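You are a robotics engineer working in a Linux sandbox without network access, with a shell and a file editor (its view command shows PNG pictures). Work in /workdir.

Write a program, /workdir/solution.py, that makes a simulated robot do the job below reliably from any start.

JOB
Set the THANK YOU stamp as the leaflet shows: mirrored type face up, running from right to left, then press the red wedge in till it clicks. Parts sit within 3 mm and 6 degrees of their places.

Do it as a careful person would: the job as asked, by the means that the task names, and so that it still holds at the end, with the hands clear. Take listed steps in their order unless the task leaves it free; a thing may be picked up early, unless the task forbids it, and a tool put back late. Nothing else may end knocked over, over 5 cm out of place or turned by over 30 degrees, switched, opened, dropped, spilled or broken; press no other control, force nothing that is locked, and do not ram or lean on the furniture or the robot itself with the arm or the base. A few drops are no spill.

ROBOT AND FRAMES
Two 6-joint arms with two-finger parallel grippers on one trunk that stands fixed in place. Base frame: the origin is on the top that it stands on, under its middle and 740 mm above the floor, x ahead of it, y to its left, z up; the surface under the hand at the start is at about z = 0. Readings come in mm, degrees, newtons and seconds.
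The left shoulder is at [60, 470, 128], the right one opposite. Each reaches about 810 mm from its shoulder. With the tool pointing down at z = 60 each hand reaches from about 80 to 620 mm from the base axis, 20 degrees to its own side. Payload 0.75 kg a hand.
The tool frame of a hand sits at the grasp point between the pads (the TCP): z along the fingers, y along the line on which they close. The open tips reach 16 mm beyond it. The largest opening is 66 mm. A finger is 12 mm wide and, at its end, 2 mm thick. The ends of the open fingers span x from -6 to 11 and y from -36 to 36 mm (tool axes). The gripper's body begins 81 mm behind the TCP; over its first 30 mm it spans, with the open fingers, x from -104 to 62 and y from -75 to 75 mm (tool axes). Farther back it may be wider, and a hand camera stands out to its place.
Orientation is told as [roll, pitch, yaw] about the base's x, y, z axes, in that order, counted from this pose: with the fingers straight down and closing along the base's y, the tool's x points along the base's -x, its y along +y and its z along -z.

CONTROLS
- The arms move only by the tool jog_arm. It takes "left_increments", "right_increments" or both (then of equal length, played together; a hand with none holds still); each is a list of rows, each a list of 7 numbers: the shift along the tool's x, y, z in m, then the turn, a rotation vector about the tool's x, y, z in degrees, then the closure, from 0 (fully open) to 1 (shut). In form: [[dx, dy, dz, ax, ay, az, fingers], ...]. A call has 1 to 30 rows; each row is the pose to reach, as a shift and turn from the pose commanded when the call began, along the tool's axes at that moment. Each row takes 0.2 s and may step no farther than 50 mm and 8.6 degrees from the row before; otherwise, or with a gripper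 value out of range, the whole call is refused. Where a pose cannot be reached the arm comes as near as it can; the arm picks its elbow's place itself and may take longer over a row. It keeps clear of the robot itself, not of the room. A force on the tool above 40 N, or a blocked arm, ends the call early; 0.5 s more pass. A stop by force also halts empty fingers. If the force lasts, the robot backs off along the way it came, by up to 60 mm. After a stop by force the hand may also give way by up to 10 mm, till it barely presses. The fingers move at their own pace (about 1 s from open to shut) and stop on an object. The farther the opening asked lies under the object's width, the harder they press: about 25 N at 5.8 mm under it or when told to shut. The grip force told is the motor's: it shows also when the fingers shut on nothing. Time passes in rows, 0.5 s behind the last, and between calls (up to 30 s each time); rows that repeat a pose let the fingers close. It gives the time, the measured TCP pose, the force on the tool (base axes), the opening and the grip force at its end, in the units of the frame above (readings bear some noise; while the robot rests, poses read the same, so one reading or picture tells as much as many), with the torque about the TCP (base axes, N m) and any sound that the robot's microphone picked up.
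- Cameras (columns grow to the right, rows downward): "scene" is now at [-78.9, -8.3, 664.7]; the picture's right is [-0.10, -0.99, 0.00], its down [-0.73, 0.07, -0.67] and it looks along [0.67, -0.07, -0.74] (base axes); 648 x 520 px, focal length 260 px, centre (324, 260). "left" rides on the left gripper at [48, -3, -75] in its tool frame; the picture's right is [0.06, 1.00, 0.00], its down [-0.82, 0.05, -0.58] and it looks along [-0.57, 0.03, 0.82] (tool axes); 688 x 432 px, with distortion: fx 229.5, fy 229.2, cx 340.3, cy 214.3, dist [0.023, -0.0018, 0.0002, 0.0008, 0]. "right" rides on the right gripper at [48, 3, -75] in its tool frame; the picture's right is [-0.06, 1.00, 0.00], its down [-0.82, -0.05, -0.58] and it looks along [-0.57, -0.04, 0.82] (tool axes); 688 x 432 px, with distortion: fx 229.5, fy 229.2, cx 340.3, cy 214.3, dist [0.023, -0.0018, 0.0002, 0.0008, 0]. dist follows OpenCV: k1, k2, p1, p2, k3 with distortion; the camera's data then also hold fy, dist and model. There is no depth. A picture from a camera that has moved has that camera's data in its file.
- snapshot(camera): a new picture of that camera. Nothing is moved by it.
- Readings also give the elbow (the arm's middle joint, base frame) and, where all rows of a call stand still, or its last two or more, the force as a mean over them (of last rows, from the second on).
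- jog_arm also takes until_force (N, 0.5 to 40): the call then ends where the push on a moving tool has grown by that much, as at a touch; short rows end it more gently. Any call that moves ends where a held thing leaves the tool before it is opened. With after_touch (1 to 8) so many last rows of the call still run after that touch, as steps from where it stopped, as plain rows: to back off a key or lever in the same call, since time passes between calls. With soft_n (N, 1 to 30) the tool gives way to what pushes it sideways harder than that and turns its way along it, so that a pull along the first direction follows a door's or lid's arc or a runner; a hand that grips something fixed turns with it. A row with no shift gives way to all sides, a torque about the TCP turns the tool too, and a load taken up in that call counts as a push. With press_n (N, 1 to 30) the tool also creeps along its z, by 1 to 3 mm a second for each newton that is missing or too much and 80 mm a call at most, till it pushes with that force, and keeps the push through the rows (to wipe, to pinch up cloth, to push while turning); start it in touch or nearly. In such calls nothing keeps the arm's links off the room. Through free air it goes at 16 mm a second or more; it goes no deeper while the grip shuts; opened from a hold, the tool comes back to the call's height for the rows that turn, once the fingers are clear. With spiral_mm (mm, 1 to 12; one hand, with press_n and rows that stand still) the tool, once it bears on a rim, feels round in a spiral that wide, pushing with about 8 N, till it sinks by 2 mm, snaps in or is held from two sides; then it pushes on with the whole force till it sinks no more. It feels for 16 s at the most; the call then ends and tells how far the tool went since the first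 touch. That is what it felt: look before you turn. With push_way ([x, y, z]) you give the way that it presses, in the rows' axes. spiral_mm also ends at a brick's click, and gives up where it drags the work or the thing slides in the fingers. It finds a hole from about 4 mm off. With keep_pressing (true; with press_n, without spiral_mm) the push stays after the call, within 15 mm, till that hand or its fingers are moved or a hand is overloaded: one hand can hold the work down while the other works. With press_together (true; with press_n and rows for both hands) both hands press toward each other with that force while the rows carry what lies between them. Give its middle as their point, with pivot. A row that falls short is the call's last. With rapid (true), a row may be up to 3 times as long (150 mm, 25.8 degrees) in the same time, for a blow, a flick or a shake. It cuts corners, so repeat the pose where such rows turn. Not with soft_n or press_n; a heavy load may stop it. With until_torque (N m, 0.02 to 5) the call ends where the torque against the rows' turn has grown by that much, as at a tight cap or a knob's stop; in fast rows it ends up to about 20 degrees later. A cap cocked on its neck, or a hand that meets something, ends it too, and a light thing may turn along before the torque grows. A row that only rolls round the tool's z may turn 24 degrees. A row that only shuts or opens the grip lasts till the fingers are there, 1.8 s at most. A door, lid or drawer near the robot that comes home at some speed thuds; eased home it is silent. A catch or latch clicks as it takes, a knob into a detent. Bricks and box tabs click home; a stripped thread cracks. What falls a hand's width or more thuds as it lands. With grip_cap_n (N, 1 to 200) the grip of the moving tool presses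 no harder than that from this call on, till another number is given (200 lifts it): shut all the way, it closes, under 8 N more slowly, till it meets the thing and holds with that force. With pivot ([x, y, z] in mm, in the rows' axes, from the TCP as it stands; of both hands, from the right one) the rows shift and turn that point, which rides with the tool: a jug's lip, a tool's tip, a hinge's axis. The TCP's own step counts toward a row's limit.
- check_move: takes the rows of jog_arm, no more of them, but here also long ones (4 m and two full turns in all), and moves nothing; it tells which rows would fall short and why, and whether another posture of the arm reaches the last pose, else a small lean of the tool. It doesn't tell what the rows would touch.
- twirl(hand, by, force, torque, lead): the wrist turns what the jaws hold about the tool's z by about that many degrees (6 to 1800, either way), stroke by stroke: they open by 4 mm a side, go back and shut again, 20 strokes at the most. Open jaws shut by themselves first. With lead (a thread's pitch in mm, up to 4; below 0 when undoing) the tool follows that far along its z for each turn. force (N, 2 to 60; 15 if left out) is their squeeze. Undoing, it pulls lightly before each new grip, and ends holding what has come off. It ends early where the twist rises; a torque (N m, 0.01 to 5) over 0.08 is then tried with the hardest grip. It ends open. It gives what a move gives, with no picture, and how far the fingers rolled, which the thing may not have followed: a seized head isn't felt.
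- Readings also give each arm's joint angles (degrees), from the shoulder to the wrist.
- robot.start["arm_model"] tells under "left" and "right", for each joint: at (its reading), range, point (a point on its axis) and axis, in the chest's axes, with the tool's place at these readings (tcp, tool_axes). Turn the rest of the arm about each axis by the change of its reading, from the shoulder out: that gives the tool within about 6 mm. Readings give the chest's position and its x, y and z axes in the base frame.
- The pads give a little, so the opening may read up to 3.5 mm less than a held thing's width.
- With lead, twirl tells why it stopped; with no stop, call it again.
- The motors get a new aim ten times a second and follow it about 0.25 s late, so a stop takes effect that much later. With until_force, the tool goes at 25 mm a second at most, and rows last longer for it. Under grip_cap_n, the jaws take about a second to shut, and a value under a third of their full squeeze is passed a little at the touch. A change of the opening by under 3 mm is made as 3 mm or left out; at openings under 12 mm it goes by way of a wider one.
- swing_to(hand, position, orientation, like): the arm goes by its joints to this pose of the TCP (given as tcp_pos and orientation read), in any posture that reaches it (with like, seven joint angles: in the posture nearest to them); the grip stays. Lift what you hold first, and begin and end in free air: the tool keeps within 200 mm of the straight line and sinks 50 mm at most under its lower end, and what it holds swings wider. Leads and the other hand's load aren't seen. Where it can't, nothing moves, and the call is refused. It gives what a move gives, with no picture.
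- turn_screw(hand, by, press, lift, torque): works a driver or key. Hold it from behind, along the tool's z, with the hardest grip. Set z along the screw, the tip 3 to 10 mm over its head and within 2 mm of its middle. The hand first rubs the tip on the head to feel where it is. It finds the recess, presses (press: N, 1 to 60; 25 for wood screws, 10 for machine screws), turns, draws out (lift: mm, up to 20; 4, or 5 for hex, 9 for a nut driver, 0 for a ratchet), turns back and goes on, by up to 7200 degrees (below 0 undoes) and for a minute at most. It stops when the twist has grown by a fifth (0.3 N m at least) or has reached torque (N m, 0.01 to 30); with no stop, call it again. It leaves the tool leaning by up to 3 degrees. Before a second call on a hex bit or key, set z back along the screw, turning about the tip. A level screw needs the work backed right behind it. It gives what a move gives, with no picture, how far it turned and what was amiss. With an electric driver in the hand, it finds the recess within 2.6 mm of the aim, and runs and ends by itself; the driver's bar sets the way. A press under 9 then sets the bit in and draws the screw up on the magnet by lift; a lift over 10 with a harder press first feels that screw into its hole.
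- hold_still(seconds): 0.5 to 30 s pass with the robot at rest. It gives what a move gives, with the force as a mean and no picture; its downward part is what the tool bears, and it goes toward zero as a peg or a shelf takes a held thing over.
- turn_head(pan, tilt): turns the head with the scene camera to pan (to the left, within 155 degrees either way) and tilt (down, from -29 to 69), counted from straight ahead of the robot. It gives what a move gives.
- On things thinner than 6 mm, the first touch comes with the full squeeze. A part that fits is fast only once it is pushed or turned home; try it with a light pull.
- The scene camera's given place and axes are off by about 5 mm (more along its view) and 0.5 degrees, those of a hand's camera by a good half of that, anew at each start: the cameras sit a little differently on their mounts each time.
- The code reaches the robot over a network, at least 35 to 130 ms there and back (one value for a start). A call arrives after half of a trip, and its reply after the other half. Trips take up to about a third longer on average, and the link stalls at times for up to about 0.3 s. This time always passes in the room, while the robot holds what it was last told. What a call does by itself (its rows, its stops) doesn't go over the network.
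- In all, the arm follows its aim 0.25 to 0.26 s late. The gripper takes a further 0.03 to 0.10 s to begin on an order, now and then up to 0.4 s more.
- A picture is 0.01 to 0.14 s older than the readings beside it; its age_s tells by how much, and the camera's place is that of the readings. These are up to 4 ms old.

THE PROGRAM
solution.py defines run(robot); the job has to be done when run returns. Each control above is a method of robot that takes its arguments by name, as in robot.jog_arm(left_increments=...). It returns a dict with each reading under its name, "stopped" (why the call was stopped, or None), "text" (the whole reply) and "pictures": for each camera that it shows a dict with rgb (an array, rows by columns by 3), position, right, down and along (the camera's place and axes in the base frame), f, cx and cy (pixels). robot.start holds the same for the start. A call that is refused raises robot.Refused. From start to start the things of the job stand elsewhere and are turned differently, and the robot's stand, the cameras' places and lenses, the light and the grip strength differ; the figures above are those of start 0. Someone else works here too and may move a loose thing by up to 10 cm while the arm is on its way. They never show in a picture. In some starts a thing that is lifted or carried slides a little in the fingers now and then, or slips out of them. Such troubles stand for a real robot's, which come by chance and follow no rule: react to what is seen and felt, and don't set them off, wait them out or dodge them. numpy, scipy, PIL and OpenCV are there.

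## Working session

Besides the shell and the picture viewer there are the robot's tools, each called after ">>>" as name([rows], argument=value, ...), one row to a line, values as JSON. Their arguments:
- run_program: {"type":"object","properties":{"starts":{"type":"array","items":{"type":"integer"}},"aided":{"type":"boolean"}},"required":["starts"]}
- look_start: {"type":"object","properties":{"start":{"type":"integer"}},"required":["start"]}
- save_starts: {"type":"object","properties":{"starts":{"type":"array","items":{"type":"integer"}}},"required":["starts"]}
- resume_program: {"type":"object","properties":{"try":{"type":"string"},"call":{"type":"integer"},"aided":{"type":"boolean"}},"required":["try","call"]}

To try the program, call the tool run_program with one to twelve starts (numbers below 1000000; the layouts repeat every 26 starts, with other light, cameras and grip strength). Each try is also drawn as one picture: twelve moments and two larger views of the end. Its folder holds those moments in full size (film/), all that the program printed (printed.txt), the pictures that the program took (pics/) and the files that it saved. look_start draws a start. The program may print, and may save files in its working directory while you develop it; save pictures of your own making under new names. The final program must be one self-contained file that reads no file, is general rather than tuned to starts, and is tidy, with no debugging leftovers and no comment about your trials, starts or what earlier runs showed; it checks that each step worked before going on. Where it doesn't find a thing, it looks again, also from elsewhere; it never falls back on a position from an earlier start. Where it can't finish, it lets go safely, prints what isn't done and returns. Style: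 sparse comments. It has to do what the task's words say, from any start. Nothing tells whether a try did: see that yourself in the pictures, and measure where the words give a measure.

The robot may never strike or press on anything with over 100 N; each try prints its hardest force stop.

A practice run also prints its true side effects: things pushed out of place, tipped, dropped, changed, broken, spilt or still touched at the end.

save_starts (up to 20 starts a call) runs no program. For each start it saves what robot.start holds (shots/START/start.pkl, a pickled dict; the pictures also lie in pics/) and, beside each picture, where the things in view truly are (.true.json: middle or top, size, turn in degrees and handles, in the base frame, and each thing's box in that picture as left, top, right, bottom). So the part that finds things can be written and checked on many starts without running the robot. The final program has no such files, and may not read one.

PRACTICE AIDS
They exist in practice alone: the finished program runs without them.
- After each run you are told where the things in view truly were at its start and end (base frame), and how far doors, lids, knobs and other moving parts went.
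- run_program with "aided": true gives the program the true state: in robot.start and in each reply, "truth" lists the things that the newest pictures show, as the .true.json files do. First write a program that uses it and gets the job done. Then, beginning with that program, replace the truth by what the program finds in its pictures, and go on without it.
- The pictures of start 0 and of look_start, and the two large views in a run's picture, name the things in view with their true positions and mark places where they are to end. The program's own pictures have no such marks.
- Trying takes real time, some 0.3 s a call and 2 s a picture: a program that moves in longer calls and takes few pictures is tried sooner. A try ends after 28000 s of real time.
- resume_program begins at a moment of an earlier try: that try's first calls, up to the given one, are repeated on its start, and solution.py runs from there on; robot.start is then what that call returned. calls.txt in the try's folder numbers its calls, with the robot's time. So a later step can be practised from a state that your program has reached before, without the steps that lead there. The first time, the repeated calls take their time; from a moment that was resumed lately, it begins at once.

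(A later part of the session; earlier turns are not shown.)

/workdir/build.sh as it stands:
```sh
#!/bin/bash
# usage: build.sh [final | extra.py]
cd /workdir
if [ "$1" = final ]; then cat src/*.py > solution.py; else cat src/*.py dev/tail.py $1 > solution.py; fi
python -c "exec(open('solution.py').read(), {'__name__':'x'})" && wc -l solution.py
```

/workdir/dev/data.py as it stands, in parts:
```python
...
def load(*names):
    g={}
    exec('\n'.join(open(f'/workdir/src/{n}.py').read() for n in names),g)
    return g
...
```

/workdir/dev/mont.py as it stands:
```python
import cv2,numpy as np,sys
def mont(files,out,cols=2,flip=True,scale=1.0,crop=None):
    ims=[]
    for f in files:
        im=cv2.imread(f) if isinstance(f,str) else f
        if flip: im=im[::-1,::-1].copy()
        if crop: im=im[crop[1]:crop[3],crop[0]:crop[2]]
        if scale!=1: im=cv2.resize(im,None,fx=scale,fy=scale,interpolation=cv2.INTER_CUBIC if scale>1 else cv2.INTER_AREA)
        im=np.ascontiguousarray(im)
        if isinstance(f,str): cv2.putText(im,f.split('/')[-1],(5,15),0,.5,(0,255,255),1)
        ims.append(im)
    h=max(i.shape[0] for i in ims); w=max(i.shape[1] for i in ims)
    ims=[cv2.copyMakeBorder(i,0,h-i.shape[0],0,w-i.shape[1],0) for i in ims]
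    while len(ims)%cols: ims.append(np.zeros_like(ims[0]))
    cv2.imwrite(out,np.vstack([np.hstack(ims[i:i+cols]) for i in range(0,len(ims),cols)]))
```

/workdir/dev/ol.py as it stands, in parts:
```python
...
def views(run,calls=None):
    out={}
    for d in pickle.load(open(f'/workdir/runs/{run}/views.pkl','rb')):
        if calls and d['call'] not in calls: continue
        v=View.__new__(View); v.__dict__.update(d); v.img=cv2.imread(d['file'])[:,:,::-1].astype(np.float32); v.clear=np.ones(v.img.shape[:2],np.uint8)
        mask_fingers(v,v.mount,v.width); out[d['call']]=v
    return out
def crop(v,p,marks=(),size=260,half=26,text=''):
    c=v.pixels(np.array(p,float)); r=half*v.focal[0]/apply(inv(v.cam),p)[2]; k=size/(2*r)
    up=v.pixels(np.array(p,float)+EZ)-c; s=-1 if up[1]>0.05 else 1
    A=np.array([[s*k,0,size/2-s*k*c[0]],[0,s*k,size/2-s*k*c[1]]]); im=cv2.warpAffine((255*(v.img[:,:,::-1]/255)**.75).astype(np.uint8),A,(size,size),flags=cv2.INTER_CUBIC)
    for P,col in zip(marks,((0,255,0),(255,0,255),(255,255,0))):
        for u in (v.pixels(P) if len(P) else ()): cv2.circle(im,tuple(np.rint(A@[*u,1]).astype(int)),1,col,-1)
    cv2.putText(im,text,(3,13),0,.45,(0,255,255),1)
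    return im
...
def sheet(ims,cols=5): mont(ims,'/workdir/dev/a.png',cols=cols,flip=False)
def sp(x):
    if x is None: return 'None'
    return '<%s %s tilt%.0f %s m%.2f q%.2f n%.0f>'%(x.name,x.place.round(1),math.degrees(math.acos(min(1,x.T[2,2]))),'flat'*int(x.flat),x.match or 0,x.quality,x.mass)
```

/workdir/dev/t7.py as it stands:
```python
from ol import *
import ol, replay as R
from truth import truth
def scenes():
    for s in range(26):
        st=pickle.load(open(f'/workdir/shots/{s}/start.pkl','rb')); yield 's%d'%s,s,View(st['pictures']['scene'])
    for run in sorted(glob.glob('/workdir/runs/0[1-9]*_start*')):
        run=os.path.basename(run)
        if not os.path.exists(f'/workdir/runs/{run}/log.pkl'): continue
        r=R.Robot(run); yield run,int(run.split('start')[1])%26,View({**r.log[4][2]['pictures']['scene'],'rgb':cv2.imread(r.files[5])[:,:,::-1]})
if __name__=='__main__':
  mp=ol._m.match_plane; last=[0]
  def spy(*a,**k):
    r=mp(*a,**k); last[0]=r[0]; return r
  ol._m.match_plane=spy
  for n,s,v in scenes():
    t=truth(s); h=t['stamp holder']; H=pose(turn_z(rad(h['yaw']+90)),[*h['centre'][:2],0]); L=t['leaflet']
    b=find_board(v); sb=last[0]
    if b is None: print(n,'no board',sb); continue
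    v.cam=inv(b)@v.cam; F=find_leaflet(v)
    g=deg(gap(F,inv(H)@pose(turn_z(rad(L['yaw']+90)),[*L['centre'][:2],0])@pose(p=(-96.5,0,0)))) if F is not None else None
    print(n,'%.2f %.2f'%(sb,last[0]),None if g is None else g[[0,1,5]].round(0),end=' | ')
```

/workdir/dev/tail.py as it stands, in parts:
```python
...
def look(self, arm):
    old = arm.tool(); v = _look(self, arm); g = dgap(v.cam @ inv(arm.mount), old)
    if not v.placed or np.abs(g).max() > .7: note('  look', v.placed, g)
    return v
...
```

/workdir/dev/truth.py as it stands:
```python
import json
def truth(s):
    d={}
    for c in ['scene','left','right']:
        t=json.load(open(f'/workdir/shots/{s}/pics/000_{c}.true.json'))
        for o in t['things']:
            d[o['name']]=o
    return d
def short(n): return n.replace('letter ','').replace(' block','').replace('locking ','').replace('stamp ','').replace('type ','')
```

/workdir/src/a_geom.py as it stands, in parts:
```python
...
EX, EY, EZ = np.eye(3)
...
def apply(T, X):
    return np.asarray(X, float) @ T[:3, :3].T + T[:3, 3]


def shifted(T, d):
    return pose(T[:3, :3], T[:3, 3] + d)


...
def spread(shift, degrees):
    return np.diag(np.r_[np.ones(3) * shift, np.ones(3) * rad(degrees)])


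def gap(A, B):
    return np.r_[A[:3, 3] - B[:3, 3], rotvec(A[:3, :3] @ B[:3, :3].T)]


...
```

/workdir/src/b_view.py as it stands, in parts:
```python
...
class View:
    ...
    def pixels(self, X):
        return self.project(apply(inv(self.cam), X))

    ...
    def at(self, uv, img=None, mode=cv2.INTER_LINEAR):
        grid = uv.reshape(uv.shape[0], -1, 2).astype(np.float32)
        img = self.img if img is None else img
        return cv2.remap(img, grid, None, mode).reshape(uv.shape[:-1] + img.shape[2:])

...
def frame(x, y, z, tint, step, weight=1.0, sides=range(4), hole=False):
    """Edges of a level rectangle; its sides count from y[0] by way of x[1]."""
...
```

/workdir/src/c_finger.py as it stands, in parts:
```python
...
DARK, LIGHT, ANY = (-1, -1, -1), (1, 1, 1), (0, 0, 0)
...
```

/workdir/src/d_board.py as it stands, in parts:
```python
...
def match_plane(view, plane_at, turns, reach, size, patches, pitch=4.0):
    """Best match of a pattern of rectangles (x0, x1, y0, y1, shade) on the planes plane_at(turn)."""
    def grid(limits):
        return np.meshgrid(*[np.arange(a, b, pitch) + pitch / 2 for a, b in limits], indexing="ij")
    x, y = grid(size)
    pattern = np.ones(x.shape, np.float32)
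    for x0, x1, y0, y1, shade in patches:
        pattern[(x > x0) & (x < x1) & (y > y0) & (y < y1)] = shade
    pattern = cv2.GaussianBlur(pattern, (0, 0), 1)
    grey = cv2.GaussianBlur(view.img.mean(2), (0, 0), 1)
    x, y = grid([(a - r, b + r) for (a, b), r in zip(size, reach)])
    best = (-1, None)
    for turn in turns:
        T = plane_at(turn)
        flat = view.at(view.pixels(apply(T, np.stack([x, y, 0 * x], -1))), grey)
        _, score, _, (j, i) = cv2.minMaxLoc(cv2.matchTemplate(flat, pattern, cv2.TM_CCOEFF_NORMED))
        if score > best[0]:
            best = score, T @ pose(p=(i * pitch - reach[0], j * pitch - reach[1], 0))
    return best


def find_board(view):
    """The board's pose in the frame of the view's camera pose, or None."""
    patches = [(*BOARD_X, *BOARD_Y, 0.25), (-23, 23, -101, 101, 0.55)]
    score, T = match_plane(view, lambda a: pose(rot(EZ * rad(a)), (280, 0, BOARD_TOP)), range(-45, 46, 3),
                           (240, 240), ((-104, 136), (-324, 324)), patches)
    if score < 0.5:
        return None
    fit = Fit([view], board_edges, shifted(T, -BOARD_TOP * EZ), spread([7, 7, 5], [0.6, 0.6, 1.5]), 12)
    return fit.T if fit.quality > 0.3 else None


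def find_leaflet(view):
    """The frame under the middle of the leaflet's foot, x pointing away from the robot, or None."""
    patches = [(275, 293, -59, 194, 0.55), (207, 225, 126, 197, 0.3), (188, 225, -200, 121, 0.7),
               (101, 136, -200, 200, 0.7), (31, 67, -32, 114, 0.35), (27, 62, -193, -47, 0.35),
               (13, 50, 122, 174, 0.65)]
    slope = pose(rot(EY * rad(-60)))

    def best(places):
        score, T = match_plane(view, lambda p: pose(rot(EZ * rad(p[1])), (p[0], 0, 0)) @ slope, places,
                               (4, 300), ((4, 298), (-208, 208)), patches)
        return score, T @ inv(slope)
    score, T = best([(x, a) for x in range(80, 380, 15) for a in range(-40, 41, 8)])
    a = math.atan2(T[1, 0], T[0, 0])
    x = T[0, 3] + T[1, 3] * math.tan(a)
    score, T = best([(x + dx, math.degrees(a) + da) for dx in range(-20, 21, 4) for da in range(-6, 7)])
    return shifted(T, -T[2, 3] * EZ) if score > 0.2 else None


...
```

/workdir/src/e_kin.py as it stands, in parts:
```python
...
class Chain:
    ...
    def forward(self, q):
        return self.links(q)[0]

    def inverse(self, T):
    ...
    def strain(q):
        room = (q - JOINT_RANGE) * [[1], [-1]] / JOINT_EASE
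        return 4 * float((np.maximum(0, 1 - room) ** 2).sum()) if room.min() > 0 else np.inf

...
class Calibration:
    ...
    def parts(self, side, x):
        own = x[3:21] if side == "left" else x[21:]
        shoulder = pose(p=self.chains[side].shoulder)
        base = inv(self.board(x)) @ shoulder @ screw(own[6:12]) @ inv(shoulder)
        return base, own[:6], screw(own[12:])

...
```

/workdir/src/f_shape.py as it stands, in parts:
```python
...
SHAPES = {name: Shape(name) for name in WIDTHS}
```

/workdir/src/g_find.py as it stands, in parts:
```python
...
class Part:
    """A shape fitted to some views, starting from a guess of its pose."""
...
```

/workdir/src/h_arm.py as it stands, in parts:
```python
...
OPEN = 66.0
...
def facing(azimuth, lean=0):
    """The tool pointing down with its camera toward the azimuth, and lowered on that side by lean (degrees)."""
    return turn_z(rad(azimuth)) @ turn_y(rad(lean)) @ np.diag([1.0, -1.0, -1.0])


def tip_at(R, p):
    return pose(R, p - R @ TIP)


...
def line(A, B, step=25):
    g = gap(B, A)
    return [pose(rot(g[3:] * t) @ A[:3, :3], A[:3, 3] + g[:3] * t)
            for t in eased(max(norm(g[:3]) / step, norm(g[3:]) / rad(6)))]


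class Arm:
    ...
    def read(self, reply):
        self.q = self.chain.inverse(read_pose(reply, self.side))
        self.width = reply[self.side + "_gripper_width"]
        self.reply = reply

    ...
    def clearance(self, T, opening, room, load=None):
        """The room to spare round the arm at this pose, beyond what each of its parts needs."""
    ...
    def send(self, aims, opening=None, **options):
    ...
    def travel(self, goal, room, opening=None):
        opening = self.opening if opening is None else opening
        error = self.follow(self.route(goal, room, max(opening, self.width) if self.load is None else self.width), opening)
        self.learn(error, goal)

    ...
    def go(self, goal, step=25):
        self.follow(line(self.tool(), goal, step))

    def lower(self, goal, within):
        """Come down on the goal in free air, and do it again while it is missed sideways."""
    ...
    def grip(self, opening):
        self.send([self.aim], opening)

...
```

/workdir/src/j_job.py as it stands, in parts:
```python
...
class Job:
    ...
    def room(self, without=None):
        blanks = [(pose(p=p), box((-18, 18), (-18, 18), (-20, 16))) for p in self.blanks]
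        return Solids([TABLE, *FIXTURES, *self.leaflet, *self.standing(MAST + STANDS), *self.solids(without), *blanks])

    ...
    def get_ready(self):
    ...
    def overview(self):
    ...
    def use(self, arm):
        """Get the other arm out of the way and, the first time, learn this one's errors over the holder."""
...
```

```bash
cd /workdir/dev; python - <<'E'
s=open('../src/d_board.py').read()
s=s.replace("""    x, y = grid(size)
    pattern""","""
    def detail(grey):
        grey = np.log(grey + 25)
        return grey - cv2.blur(grey, (21, 21))
    x, y = grid(size)
    pattern""")
s=s.replace("pattern = cv2.GaussianBlur(pattern, (0, 0), 1)","pattern = detail(200 * cv2.GaussianBlur(pattern, (0, 0), 1))")
s=s.replace("flat = view.at(view.pixels(apply(T, np.stack([x, y, 0 * x], -1))), grey)","flat = detail(view.at(view.pixels(apply(T, np.stack([x, y, 0 * x], -1))), grey))")
open('../src/d_board.py','w').write(s)
E
OMP_NUM_THREADS=1 python t7.py
```

```text
s0 0.74 0.36 [ 9. -1.  1.] | s1 0.70 0.54 [3. 3. 0.] | s2 0.76 0.44 [ 8. -2.  1.] | s3 0.76 0.54 [5. 1. 0.] | s4 0.74 0.53 [ 2. -1.  1.] | s5 0.74 0.56 [10. -1. -1.] | s6 0.62 0.54 [ 2. -1.  1.] | s7 0.71 0.53 [ 3. -0.  0.] | s8 0.71 0.61 [ 8.  4. -0.] | s9 0.69 0.52 [ 8. -1.  1.] | s10 0.75 0.59 [10.  3.  0.] | s11 0.77 0.49 [ 6. -0.  1.] | s12 0.70 0.49 [5. 1. 0.] | s13 0.63 0.47 [11.  1. -1.] | s14 0.78 0.42 [10.  1.  0.] | s15 0.74 0.54 [11. -3. -1.] | s16 0.76 0.58 [ 9.  3. -1.] | s17 0.73 0.56 [11. -5. -0.] | s18 0.78 0.79 [ 5. -0.  0.] | s19 0.76 0.54 [ 4. -2.  1.] | s20 0.76 0.48 [ 7. -2.  2.] | s21 0.79 0.53 [4. 1. 0.] | s22 0.74 0.81 [ 4.  1. -0.] | s23 0.73 0.52 [ 8.  2. -0.] | s24 0.74 0.38 [10.  2.  0.] | s25 0.73 0.61 [10. -4.  0.] | 010_start1 0.71 0.79 [3. 3. 0.] | 010_start14 0.77 0.83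 [3. 1. 1.] | 010_start20 0.76 0.79 [ 2. -1. -0.] | 010_start4 0.74 0.81 [ 2. -1.  0.] | 011_start13 0.61 0.78 [4. 1. 0.] | 011_start7 0.72 0.82 [ 3. -0.  0.] | 011_start8 0.71 0.75 [ 6.  1. -0.] | 
```

```bash
cd /workdir; sed -i 's/if score > 0.2 else None/if score > 0.35 else None/; s/if score < 0.5:/if score < 0.35:/' src/d_board.py; cat > dev/x_stiff.py <<'E'
def work(self):
    self.get_ready(); self.overview(); out = []
    try:
        for arm in self.arms:
            self.use(arm); s = -arm.chain.sign
            for p, az, lean in (((-54, 84 * s, 8), 0, 0), ((66, 84 * s, 8), 90 * s, 0), ((-54, -20 * s, 8), -90 * s, 15), ((66, 0, 8), 180, -15)):
                T = tip_at(facing(az, lean), np.array(p, float))
                if arm.strain(T) > 3 or arm.clearance(shifted(T, 6 * EZ), 0, self.room()) < 0: continue
                arm.travel(shifted(T, 20 * EZ), self.room(), 0); self.look(arm)
                arm.lower(shifted(T, 4 * EZ), 2); arm.go(T, 4)
                A, q0 = arm.aim, arm.q
                for d in ((0, 0, 0), (0, 0, -5), (0, 0, -10), (0, 0, -15), (3, 0, -15), (0, 3, -15), (-3, 0, -15), (0, -3, -15), (0, 0, -15), (0, 0, -7), (0, 0, 0)):
                    arm.send(line(arm.aim, shifted(A, np.array(d, float)), 3)); r = arm.reply
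                    out.append((arm.side, p, d, arm.chain.inverse(arm.aim), arm.q, r[arm.side + '_wrist_force'], r[arm.side + '_wrist_torque']))
                arm.go(shifted(T, 60 * EZ))
    finally: pickle.dump(out, open('stiff.pkl', 'wb'))
    arm.grip(OPEN)
Job.work = work
E
./build.sh dev/x_stiff.py
```

```text
1644 solution.py
```

>>> run_program(starts=[8,13])

```text
start 8: the program ran to its end; ended at 23 s after 17 calls; force stops 1, the hardest at 43 N; side effects: none; picture: runs/012_start8/film.png
truly, at the start (base frame, mm): letter t block middle [263.0, 337.0, 12.0], turned -48.0 degrees; letter h block middle [105.0, -249.0, 20.0], turned -101.0 degrees; letter a block middle [213.0, -319.0, 12.0], turned -104.0 degrees; letter n block middle [122.0, 186.0, 20.0], turned 87.0 degrees; letter k block middle [99.0, -139.0, 20.0], turned -74.0 degrees; heart block middle [159.0, 267.0, 20.0], turned 168.0 degrees; letter y block middle [192.0, 346.0, 12.0], turned -48.0 degrees; letter o block middle [297.0, 268.0, 12.0], turned 83.0 degrees; letter u block middle [165.0, -190.0, 20.0], turned 3.0 degrees; locking wedge middle [168.0, -265.0, 15.0], turned 135.0 degrees; leaflet middle [427.0, 15.0, 133.0], turned -80.0 degrees; letter l block middle [207.0, -206.0, 20.0], turned -87.0 degrees; letter e block middle [127.0, 220.0, 20.0], turned -95.0 degrees; stamp holder middle [152.0, 7.0, 19.0], turned -90.0 degrees; type board middle [167.0, 7.0, 8.0], turned -90.0 degrees
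truly, at the end (base frame, mm): letter t block middle [263.0, 337.0, 12.0], turned -48.0 degrees; letter h block middle [105.0, -249.0, 20.0], turned -101.0 degrees; letter a block middle [213.0, -319.0, 12.0], turned -104.0 degrees; letter n block middle [122.0, 186.0, 20.0], turned 87.0 degrees; letter k block middle [99.0, -139.0, 20.0], turned -74.0 degrees; heart block middle [159.0, 267.0, 20.0], turned 168.0 degrees; letter y block middle [192.0, 346.0, 12.0], turned -48.0 degrees; letter o block middle [297.0, 268.0, 12.0], turned 83.0 degrees; letter u block middle [165.0, -190.0, 20.0], turned 3.0 degrees; locking wedge middle [168.0, -265.0, 15.0], turned 135.0 degrees; type board middle [167.0, 7.0, 8.0], turned -90.0 degrees; stamp holder middle [152.0, 7.0, 19.0], turned -90.0 degrees; letter e block middle [127.0, 220.0, 20.0], turned -95.0 degrees; leaflet middle [427.0, 15.0, 133.0], turned -80.0 degrees; letter l block middle [207.0, -206.0, 20.0], turned -87.0 degrees
lf.reply["stopped"])
<run_path>.Mishap: stopped in row 4 (left hand): the force on the tool passed its limit at 43 N (the readings are from after the stop); the commanded pose is now the measured one

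calls 17 sim 23 real 38 cpu 2 mishaps []

start 13: the program ran to its end; ended at 145 s after 97 calls; force stops 0; side effects: none; picture: runs/012_start13/film.png
truly, at the start (base frame, mm): letter t block middle [441.0, 306.0, 12.0], turned 146.0 degrees; letter h block middle [185.0, -292.0, 12.0], turned -81.0 degrees; letter a block middle [314.0, -321.0, 12.0], turned -172.0 degrees; letter n block middle [270.0, 352.0, 12.0], turned 11.0 degrees; letter k block middle [382.0, -259.0, 20.0], turned 126.0 degrees; heart block middle [329.0, 177.0, 20.0], turned 25.0 degrees; letter y block middle [439.0, 199.0, 12.0], turned 5.0 degrees; letter o block middle [315.0, 357.0, 12.0], turned 58.0 degrees; letter u block middle [210.0, -201.0, 12.0], turned -11.0 degrees; locking wedge middle [303.0, -211.0, 15.0], turned -63.0 degrees; letter l block middle [357.0, -206.0, 20.0], turned -87.0 degrees; stamp holder middle [302.0, 7.0, 19.0], turned -90.0 degrees; type board middle [317.0, 7.0, 8.0], turned -90.0 degrees; letter e block middle [277.0, 220.0, 20.0], turned -95.0 degrees; leaflet middle [578.0, -89.0, 133.0], turned -92.0 degrees
truly, at the end (base frame, mm): letter t block middle [441.0, 306.0, 12.0], turned 146.0 degrees; letter h block middle [185.0, -292.0, 12.0], turned -81.0 degrees; letter a block middle [314.0, -321.0, 12.0], turned -172.0 degrees; letter n block middle [270.0, 352.0, 12.0], turned 11.0 degrees; letter k block middle [383.0, -259.0, 20.0], turned 126.0 degrees; heart block middle [330.0, 177.0, 20.0], turned 25.0 degrees; letter y block middle [439.0, 199.0, 12.0], turned 5.0 degrees; letter o block middle [315.0, 357.0, 12.0], turned 58.0 degrees; letter u block middle [210.0, -201.0, 12.0], turned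 -11.0 degrees; locking wedge middle [304.0, -211.0, 15.0], turned -63.0 degrees; letter e block middle [278.0, 220.0, 20.0], turned -95.0 degrees; letter l block middle [358.0, -206.0, 20.0], turned -87.0 degrees; stamp holder middle [303.0, 7.0, 19.0], turned -90.0 degrees
calls 97 sim 145 real 234 cpu 2 mishaps []
```

```bash
cd /workdir/dev; cat > stiff3.py <<'E'
from ol import *
np.set_printoptions(precision=2)
X=[];Y=[]
for run in ('012_start8','012_start13'):
  D=pickle.load(open(f'/workdir/runs/{run}/stiff.pkl','rb'))
  for i,(s,p,d,qa,q,F,M) in enumerate(D):
    c=Chain(s)
    J=np.array([gap(c.forward(q+e),c.forward(q)) for e in np.eye(6)*1e-4]).T/1e-4
    if i%11==0: p0=c.forward(q)[:3,3]
    tau=J.T@np.r_[np.array(F)/1000,M]
    if i<22 or run=='012_start8': print(s,p,d,'mv',(c.forward(q)[:3,3]-p0).round(1),'F',F,'dq',np.degrees(q-qa),'tau',tau)
    if d[2]<-4 and i%11<9: X.append(q-qa); Y.append(tau)
X=np.array(X);Y=np.array(Y)
for j in range(6):
    A=np.c_[X[:,j],np.ones(len(X))]; k=np.linalg.lstsq(A,Y[:,j],rcond=None)[0]
    print(j,'K Nm/rad %.1f off %.2f res %.2f  range deg'%(k[0],k[1],(Y[:,j]-A@k).std()),np.degrees([X[:,j].min(),X[:,j].max()]),'tau',np.array([Y[:,j].min(),Y[:,j].max()]))
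E
python stiff3.py
```

```text
left (66, 84, 8) (0, 0, 0) mv [0. 0. 0.] F [1.1, -3.1, 11.0] dq [ 0.07  0.12 -0.06  0.17  0.36  0.09] tau [ 0.11 -4.63 -3.68 -0.02 -0.38 -0.03]
left (66, 84, 8) (0, 0, -5) mv [-0.   0.1  0. ] F [-1.1, 1.4, 17.7] dq [ 0.06 -0.59 -0.04  0.18  0.73  0.08] tau [ 0.21 -6.8  -3.48  0.05  0.69 -0.  ]
left (66, 84, 8) (0, 0, -10) mv [0.1 0.1 0. ] F [-1.5, 5.3, 25.4] dq [ 0.06 -1.23 -0.12  0.15  1.23  0.1 ] tau [-0.29 -9.4  -3.86 -0.13  1.62  0.04]
left (-54, 84, 8) (0, 0, 0) mv [0. 0. 0.] F [-1.6, -0.2, 10.9] dq [ 0.21  0.09 -0.09  0.07  0.3   0.13] tau [ 0.58 -4.42 -2.42  0.23  0.28  0.06]
left (-54, 84, 8) (0, 0, -5) mv [ 0.5 -1.1  0.2] F [-0.8, 0.4, 17.7] dq [ 0.2  -0.49 -0.29  0.11  0.63  0.05] tau [ 0.15 -7.19 -3.97  0.06  0.44  0.06]
left (-54, 84, 8) (0, 0, -10) mv [ 0.9 -1.7 -0.1] F [-3.3, 5.3, 26.4] dq [ 0.18 -1.11 -0.32  0.14  0.82 -0.04] tau [  0.2  -10.26  -4.16   0.01   1.58   0.04]
left (-54, 84, 8) (0, 0, -15) mv [ 1.5 -3.6  0. ] F [-3.6, 7.0, 30.6] dq [ 0.22 -1.65 -0.57  0.14  1.02 -0.05] tau [ -0.03 -11.91  -4.67  -0.01   1.88   0.06]
left (-54, 84, 8) (3, 0, -15) mv [ 1.5 -3.7  0. ] F [-6.7, 10.5, 31.8] dq [ 0.56 -1.88 -0.17  0.18  0.79  0.18] tau [  0.51 -12.04  -3.46   0.16   2.67   0.07]
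left (-54, 84, 8) (0, 3, -15) mv [ 1.5 -3.8  0. ] F [-3.6, 2.6, 30.8] dq [ 0.38 -1.44 -0.92  0.15  0.73  0.  ] tau [  0.8  -12.5   -6.26   0.2    0.94   0.08]
left (-54, 84, 8) (-3, 0, -15) mv [ 1.5 -3.8  0. ] F [-2.3, 4.5, 29.9] dq [-0.11 -1.7  -0.47  0.02  0.46 -0.4 ] tau [ -0.02 -12.02  -5.63  -0.07   1.16   0.04]
left (-54, 84, 8) (0, -3, -15) mv [ 1.6 -4.  -0. ] F [-7.0, 14.6, 27.6] dq [ 0.07 -2.21  0.4   0.05  0.24 -0.21] tau [ -0.1  -10.18  -1.35   0.04   3.09   0.05]
left (-54, 84, 8) (0, 0, -15) mv [ 1.6 -4.  -0. ] F [-3.2, 5.7, 31.0] dq [ 0.24 -1.78 -0.33  0.07  0.56 -0.08] tau [  0.06 -12.32  -5.36  -0.07   1.49   0.08]
left (-54, 84, 8) (0, 0, -7) mv [ 1.7 -4.1  0. ] F [-1.5, 2.1, 14.0] dq [ 0.23 -0.93  0.05 -0.   -0.66  0.05] tau [ 0.18 -5.94 -2.9  -0.01  0.26  0.02]
left (-54, 84, 8) (0, 0, 0) mv [ 0.8 -0.8  0.2] F [0.0, 2.2, 5.2] dq [ 0.23 -0.19  0.33 -0.16 -0.61  0.3 ] tau [-0.42 -2.23 -0.83 -0.14  0.19  0.03]
left (66, 84, 8) (0, 0, 0) mv [0. 0. 0.] F [0.5, -0.3, 7.5] dq [-0.04  0.09  0.1   0.32  0.02  0.06] tau [-0.2  -3.6  -2.06 -0.04  0.09  0.08]
left (66, 84, 8) (0, 0, -5) mv [ 0.3 -0.4 -0. ] F [0.2, -1.7, 15.2] dq [-0.03 -0.41 -0.04  0.31  0.37 -0.07] tau [ 0.32 -7.34 -4.29  0.05  0.08  0.1 ]
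left (66, 84, 8) (0, 0, -10) mv [ 1.  -1.2 -0.1] F [-4.3, 3.8, 17.7] dq [ 0.06 -0.92 -0.13  0.06  0.5   0.18] tau [ 0.39 -7.91 -2.82  0.07  1.41  0.06]
left (66, 84, 8) (0, 0, -15) mv [ 1.2 -1.4 -0.1] F [-4.0, 5.7, 24.2] dq [ 0.06 -1.37 -0.35  0.07  1.04  0.22] tau [ -0.39 -10.89  -4.09  -0.26   1.79   0.12]
left (66, 84, 8) (3, 0, -15) mv [ 1.7 -2.2 -0.1] F [-10.7, 13.5, 22.3] dq [ 0.34 -1.53 -0.05  0.07  0.93  0.51] tau [-0.16 -9.   -0.43 -0.07  3.72  0.07]
left (66, 84, 8) (0, 3, -15) mv [ 1.9 -2.6 -0.1] F [-1.2, -0.2, 23.8] dq [ 0.27 -1.   -1.03  0.11  0.87  0.41] tau [  0.4  -11.42  -6.06  -0.09   0.44   0.1 ]
left (66, 84, 8) (-3, 0, -15) mv [ 2.  -2.6 -0.1] F [-1.7, 2.3, 24.7] dq [-0.2  -1.14 -0.77  0.02  0.64 -0.  ] tau [ -0.19 -11.64  -5.6   -0.29   0.89   0.1 ]
left (66, 84, 8) (0, -3, -15) mv [ 2.2 -2.7 -0.1] F [-9.9, 12.7, 23.1] dq [-0.12 -1.64  0.16 -0.04  0.59  0.12] tau [-0.23 -9.73 -1.22 -0.13  3.29  0.1 ]
left (66, 84, 8) (0, 0, -15) mv [ 2.1 -2.4  0. ] F [-2.2, 1.4, 25.1] dq [ 0.08 -1.26 -0.57 -0.02  0.95  0.37] tau [  0.26 -11.82  -5.76  -0.15   0.9    0.12]
left (66, 84, 8) (0, 0, -7) mv [ 2.1 -2.4 -0. ] F [-1.0, 1.9, 12.9] dq [ 0.08 -0.59 -0.1  -0.07 -0.18  0.39] tau [-0.3  -6.22 -2.92 -0.19  0.4   0.09]
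left (66, 84, 8) (0, 0, 0) mv [ 0.6 -0.7 -0.1] F [-2.0, 2.8, 5.1] dq [ 0.11  0.05  0.22 -0.1  -0.38  0.18] tau [-0.08 -2.33 -0.48 -0.1   0.53 -0.01]
0 K Nm/rad 60.1 off 0.05 res 0.36  range deg [-0.36  0.56] tau [-0.72  0.87]
1 K Nm/rad 166.2 off -6.24 res 1.78  range deg [-2.21  1.13] tau [-12.5   -1.29]
2 K Nm/rad 183.5 off -3.19 res 1.11  range deg [-1.03  1.31] tau [-6.43  1.97]
3 K Nm/rad 31.4 off -0.07 res 0.12  range deg [-0.34  0.31] tau [-0.47  0.32]
4 K Nm/rad 44.8 off 0.59 res 1.32  range deg [-0.69  1.23] tau [-2.32  3.72]
5 K Nm/rad 6.8 off 0.03 res 0.04  range deg [-0.75  0.51] tau [-0.08  0.12]
```

```bash
cd /workdir/dev; cat >> stiff3.py <<'E'
print('increments')
D=pickle.load(open(f'/workdir/runs/012_start13/stiff.pkl','rb')); X=[];Y=[]
for s,p,d,qa,q,F,M in D:
    c=Chain(s); J=np.array([gap(c.forward(q+e),c.forward(q)) for e in np.eye(6)*1e-4]).T/1e-4
    X.append(q-qa); Y.append(J.T@np.r_[np.array(F)/1000,M])
X=np.array(X).reshape(-1,11,6);Y=np.array(Y).reshape(-1,11,6)
for name,sl in (('down',slice(0,4)),('side',slice(3,9))):
  x=X[:,sl]-X[:,sl].mean(1,keepdims=True); y=Y[:,sl]-Y[:,sl].mean(1,keepdims=True)
  for j in range(6):
    a,b=x[...,j].ravel(),y[...,j].ravel(); k=a@b/(a@a); print(name,j,'K %.0f  K2 %.0f res %.2f of %.2f'%(k,b@b/(a@b),(b-k*a).std(),b.std()))
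for K in ([250,250,250,60,120,60],[250,250,250,60,60,60]):
  for s,p,d,qa,q,F,M in D[3::11]:
    c=Chain(s); J=np.array([gap(c.forward(q+e),c.forward(q)) for e in np.eye(6)*1e-4]).T/1e-4
    print(s,p,'F',F,'need',-(J@((J.T@np.r_[0,0,.03,0,0,0])/K))*[1,1,1,57,57,57])
E
python stiff3.py | sed -n '/increments/,$p'
```

```text
increments
down 0 K 53  K2 4712 res 0.22 of 0.23
down 1 K 268  K2 277 res 0.50 of 2.73
down 2 K 262  K2 387 res 0.59 of 1.03
down 3 K 3  K2 1783 res 0.08 of 0.08
down 4 K 103  K2 154 res 0.38 of 0.65
down 5 K 7  K2 22 res 0.02 of 0.02
side 0 K 77  K2 193 res 0.33 of 0.43
side 1 K -246  K2 -368 res 0.73 of 1.26
side 2 K 257  K2 301 res 0.81 of 2.12
side 3 K 67  K2 348 res 0.11 of 0.13
side 4 K -68  K2 -859 res 1.16 of 1.21
side 5 K 2  K2 18 res 0.02 of 0.02
left (-54, 84, 8) F [-3.6, 7.0, 30.6] need [ -7.78  14.75 -30.12   4.19   2.22   0.2 ]
left (66, 84, 8) F [-4.0, 5.7, 24.2] need [-11.33  12.71 -39.1    4.01   3.52   0.18]
left (-54, -20, 8) F [1.1, -7.0, 11.6] need [ -6.67   9.78 -41.62   4.12   2.37   0.04]
right (-54, -84, 8) F [-1.6, -4.8, 29.5] need [ -7.07 -14.8  -30.54  -4.27   2.04   0.01]
right (66, -84, 8) F [-3.2, -3.1, 24.3] need [-10.3  -13.04 -39.78  -4.19   3.31   0.  ]
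left (-54, 84, 8) F [-3.6, 7.0, 30.6] need [ -7.82  14.85 -30.12   4.22   2.23   0.2 ]
left (66, 84, 8) F [-4.0, 5.7, 24.2] need [-11.36  12.76 -39.1    4.02   3.53   0.18]
left (-54, -20, 8) F [1.1, -7.0, 11.6] need [ -5.95   7.64 -42.17   3.49   2.18  -0.08]
right (-54, -84, 8) F [-1.6, -4.8, 29.5] need [ -7.08 -14.83 -30.54  -4.28   2.04   0.01]
right (66, -84, 8) F [-3.2, -3.1, 24.3] need [-10.28 -13.02 -39.78  -4.19   3.31   0.  ]
```

```bash
cd /workdir/dev; cat > t8.py <<'E'
from ol import *
V=views('010_start14'); ims=[]
vs=[V[c] for c in (13,16,18,21,23,112)]
T=V[112].parts.get('T'); T=V[25].parts['T'] if T is None else T
p=Part(SHAPES['T'],vs,T,spread(1,3),[]); print(sp(p)); S=SHAPES['T']
def ring(z): 
    x,y=S.half[:2]; return apply(p.T,frame((-x,x),(-y,y),z,ANY,3)[:,:3])
for c in (13,18,21,23,112): ims.append(crop(V[c],p.place,[ring(10.5),ring(9),ring(-12.5)],size=400,half=21,text=str(c)))
c=V[112]; 
for c in (13,112):
  v=V[c]; top=np.sign(p.T[2,0])
  z=np.arange(-15,16,.5); P=apply(p.T,np.array([[(top*7.5,y,zz) for y in (-6,-3,0,3,6)] for zz in z]))
  col=v.at(v.pixels(P)).mean(1); print(c,[(float(a),int(b[1]),round(float(np.log(b[0]/b[2])),2)) for a,b in zip(z,col) if abs(a)>7.2])
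sheet(ims,3)
E
python t8.py
```

```text
<T [-106.6  172.8    7.5] tilt90  m0.84 q0.40 n151>
13 [(-15.0, 120, 0.09), (-14.5, 115, 0.09), (-14.0, 111, 0.11), (-13.5, 109, 0.14), (-13.0, 108, 0.2), (-12.5, 115, 0.28), (-12.0, 129, 0.34), (-11.5, 144, 0.38), (-11.0, 151, 0.42), (-10.5, 153, 0.45), (-10.0, 153, 0.46), (-9.5, 152, 0.47), (-9.0, 153, 0.46), (-8.5, 153, 0.46), (-8.0, 154, 0.46), (-7.5, 154, 0.46), (7.5, 158, 0.44), (8.0, 157, 0.43), (8.5, 158, 0.39), (9.0, 160, 0.33), (9.5, 168, 0.24), (10.0, 172, 0.18), (10.5, 163, 0.14), (11.0, 132, 0.13), (11.5, 92, 0.14), (12.0, 51, 0.17), (12.5, 30, 0.18), (13.0, 39, 0.11), (13.5, 74, 0.07), (14.0, 104, 0.06), (14.5, 114, 0.07), (15.0, 118, 0.07), (15.5, 121, 0.07)]
112 [(-15.0, 150, 0.08), (-14.5, 149, 0.08), (-14.0, 147, 0.08), (-13.5, 145, 0.09), (-13.0, 143, 0.14), (-12.5, 142, 0.22), (-12.0, 146, 0.31), (-11.5, 152, 0.4), (-11.0, 155, 0.45), (-10.5, 157, 0.47), (-10.0, 157, 0.48), (-9.5, 156, 0.48), (-9.0, 156, 0.48), (-8.5, 156, 0.48), (-8.0, 155, 0.48), (-7.5, 155, 0.48), (7.5, 163, 0.45), (8.0, 162, 0.43), (8.5, 160, 0.39), (9.0, 160, 0.31), (9.5, 172, 0.21), (10.0, 177, 0.15), (10.5, 153, 0.14), (11.0, 113, 0.15), (11.5, 92, 0.16), (12.0, 86, 0.14), (12.5, 64, 0.13), (13.0, 34, 0.14), (13.5, 24, 0.08), (14.0, 25, 0.06), (14.5, 35, 0.07), (15.0, 58, 0.07), (15.5, 78, 0.06)]
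```

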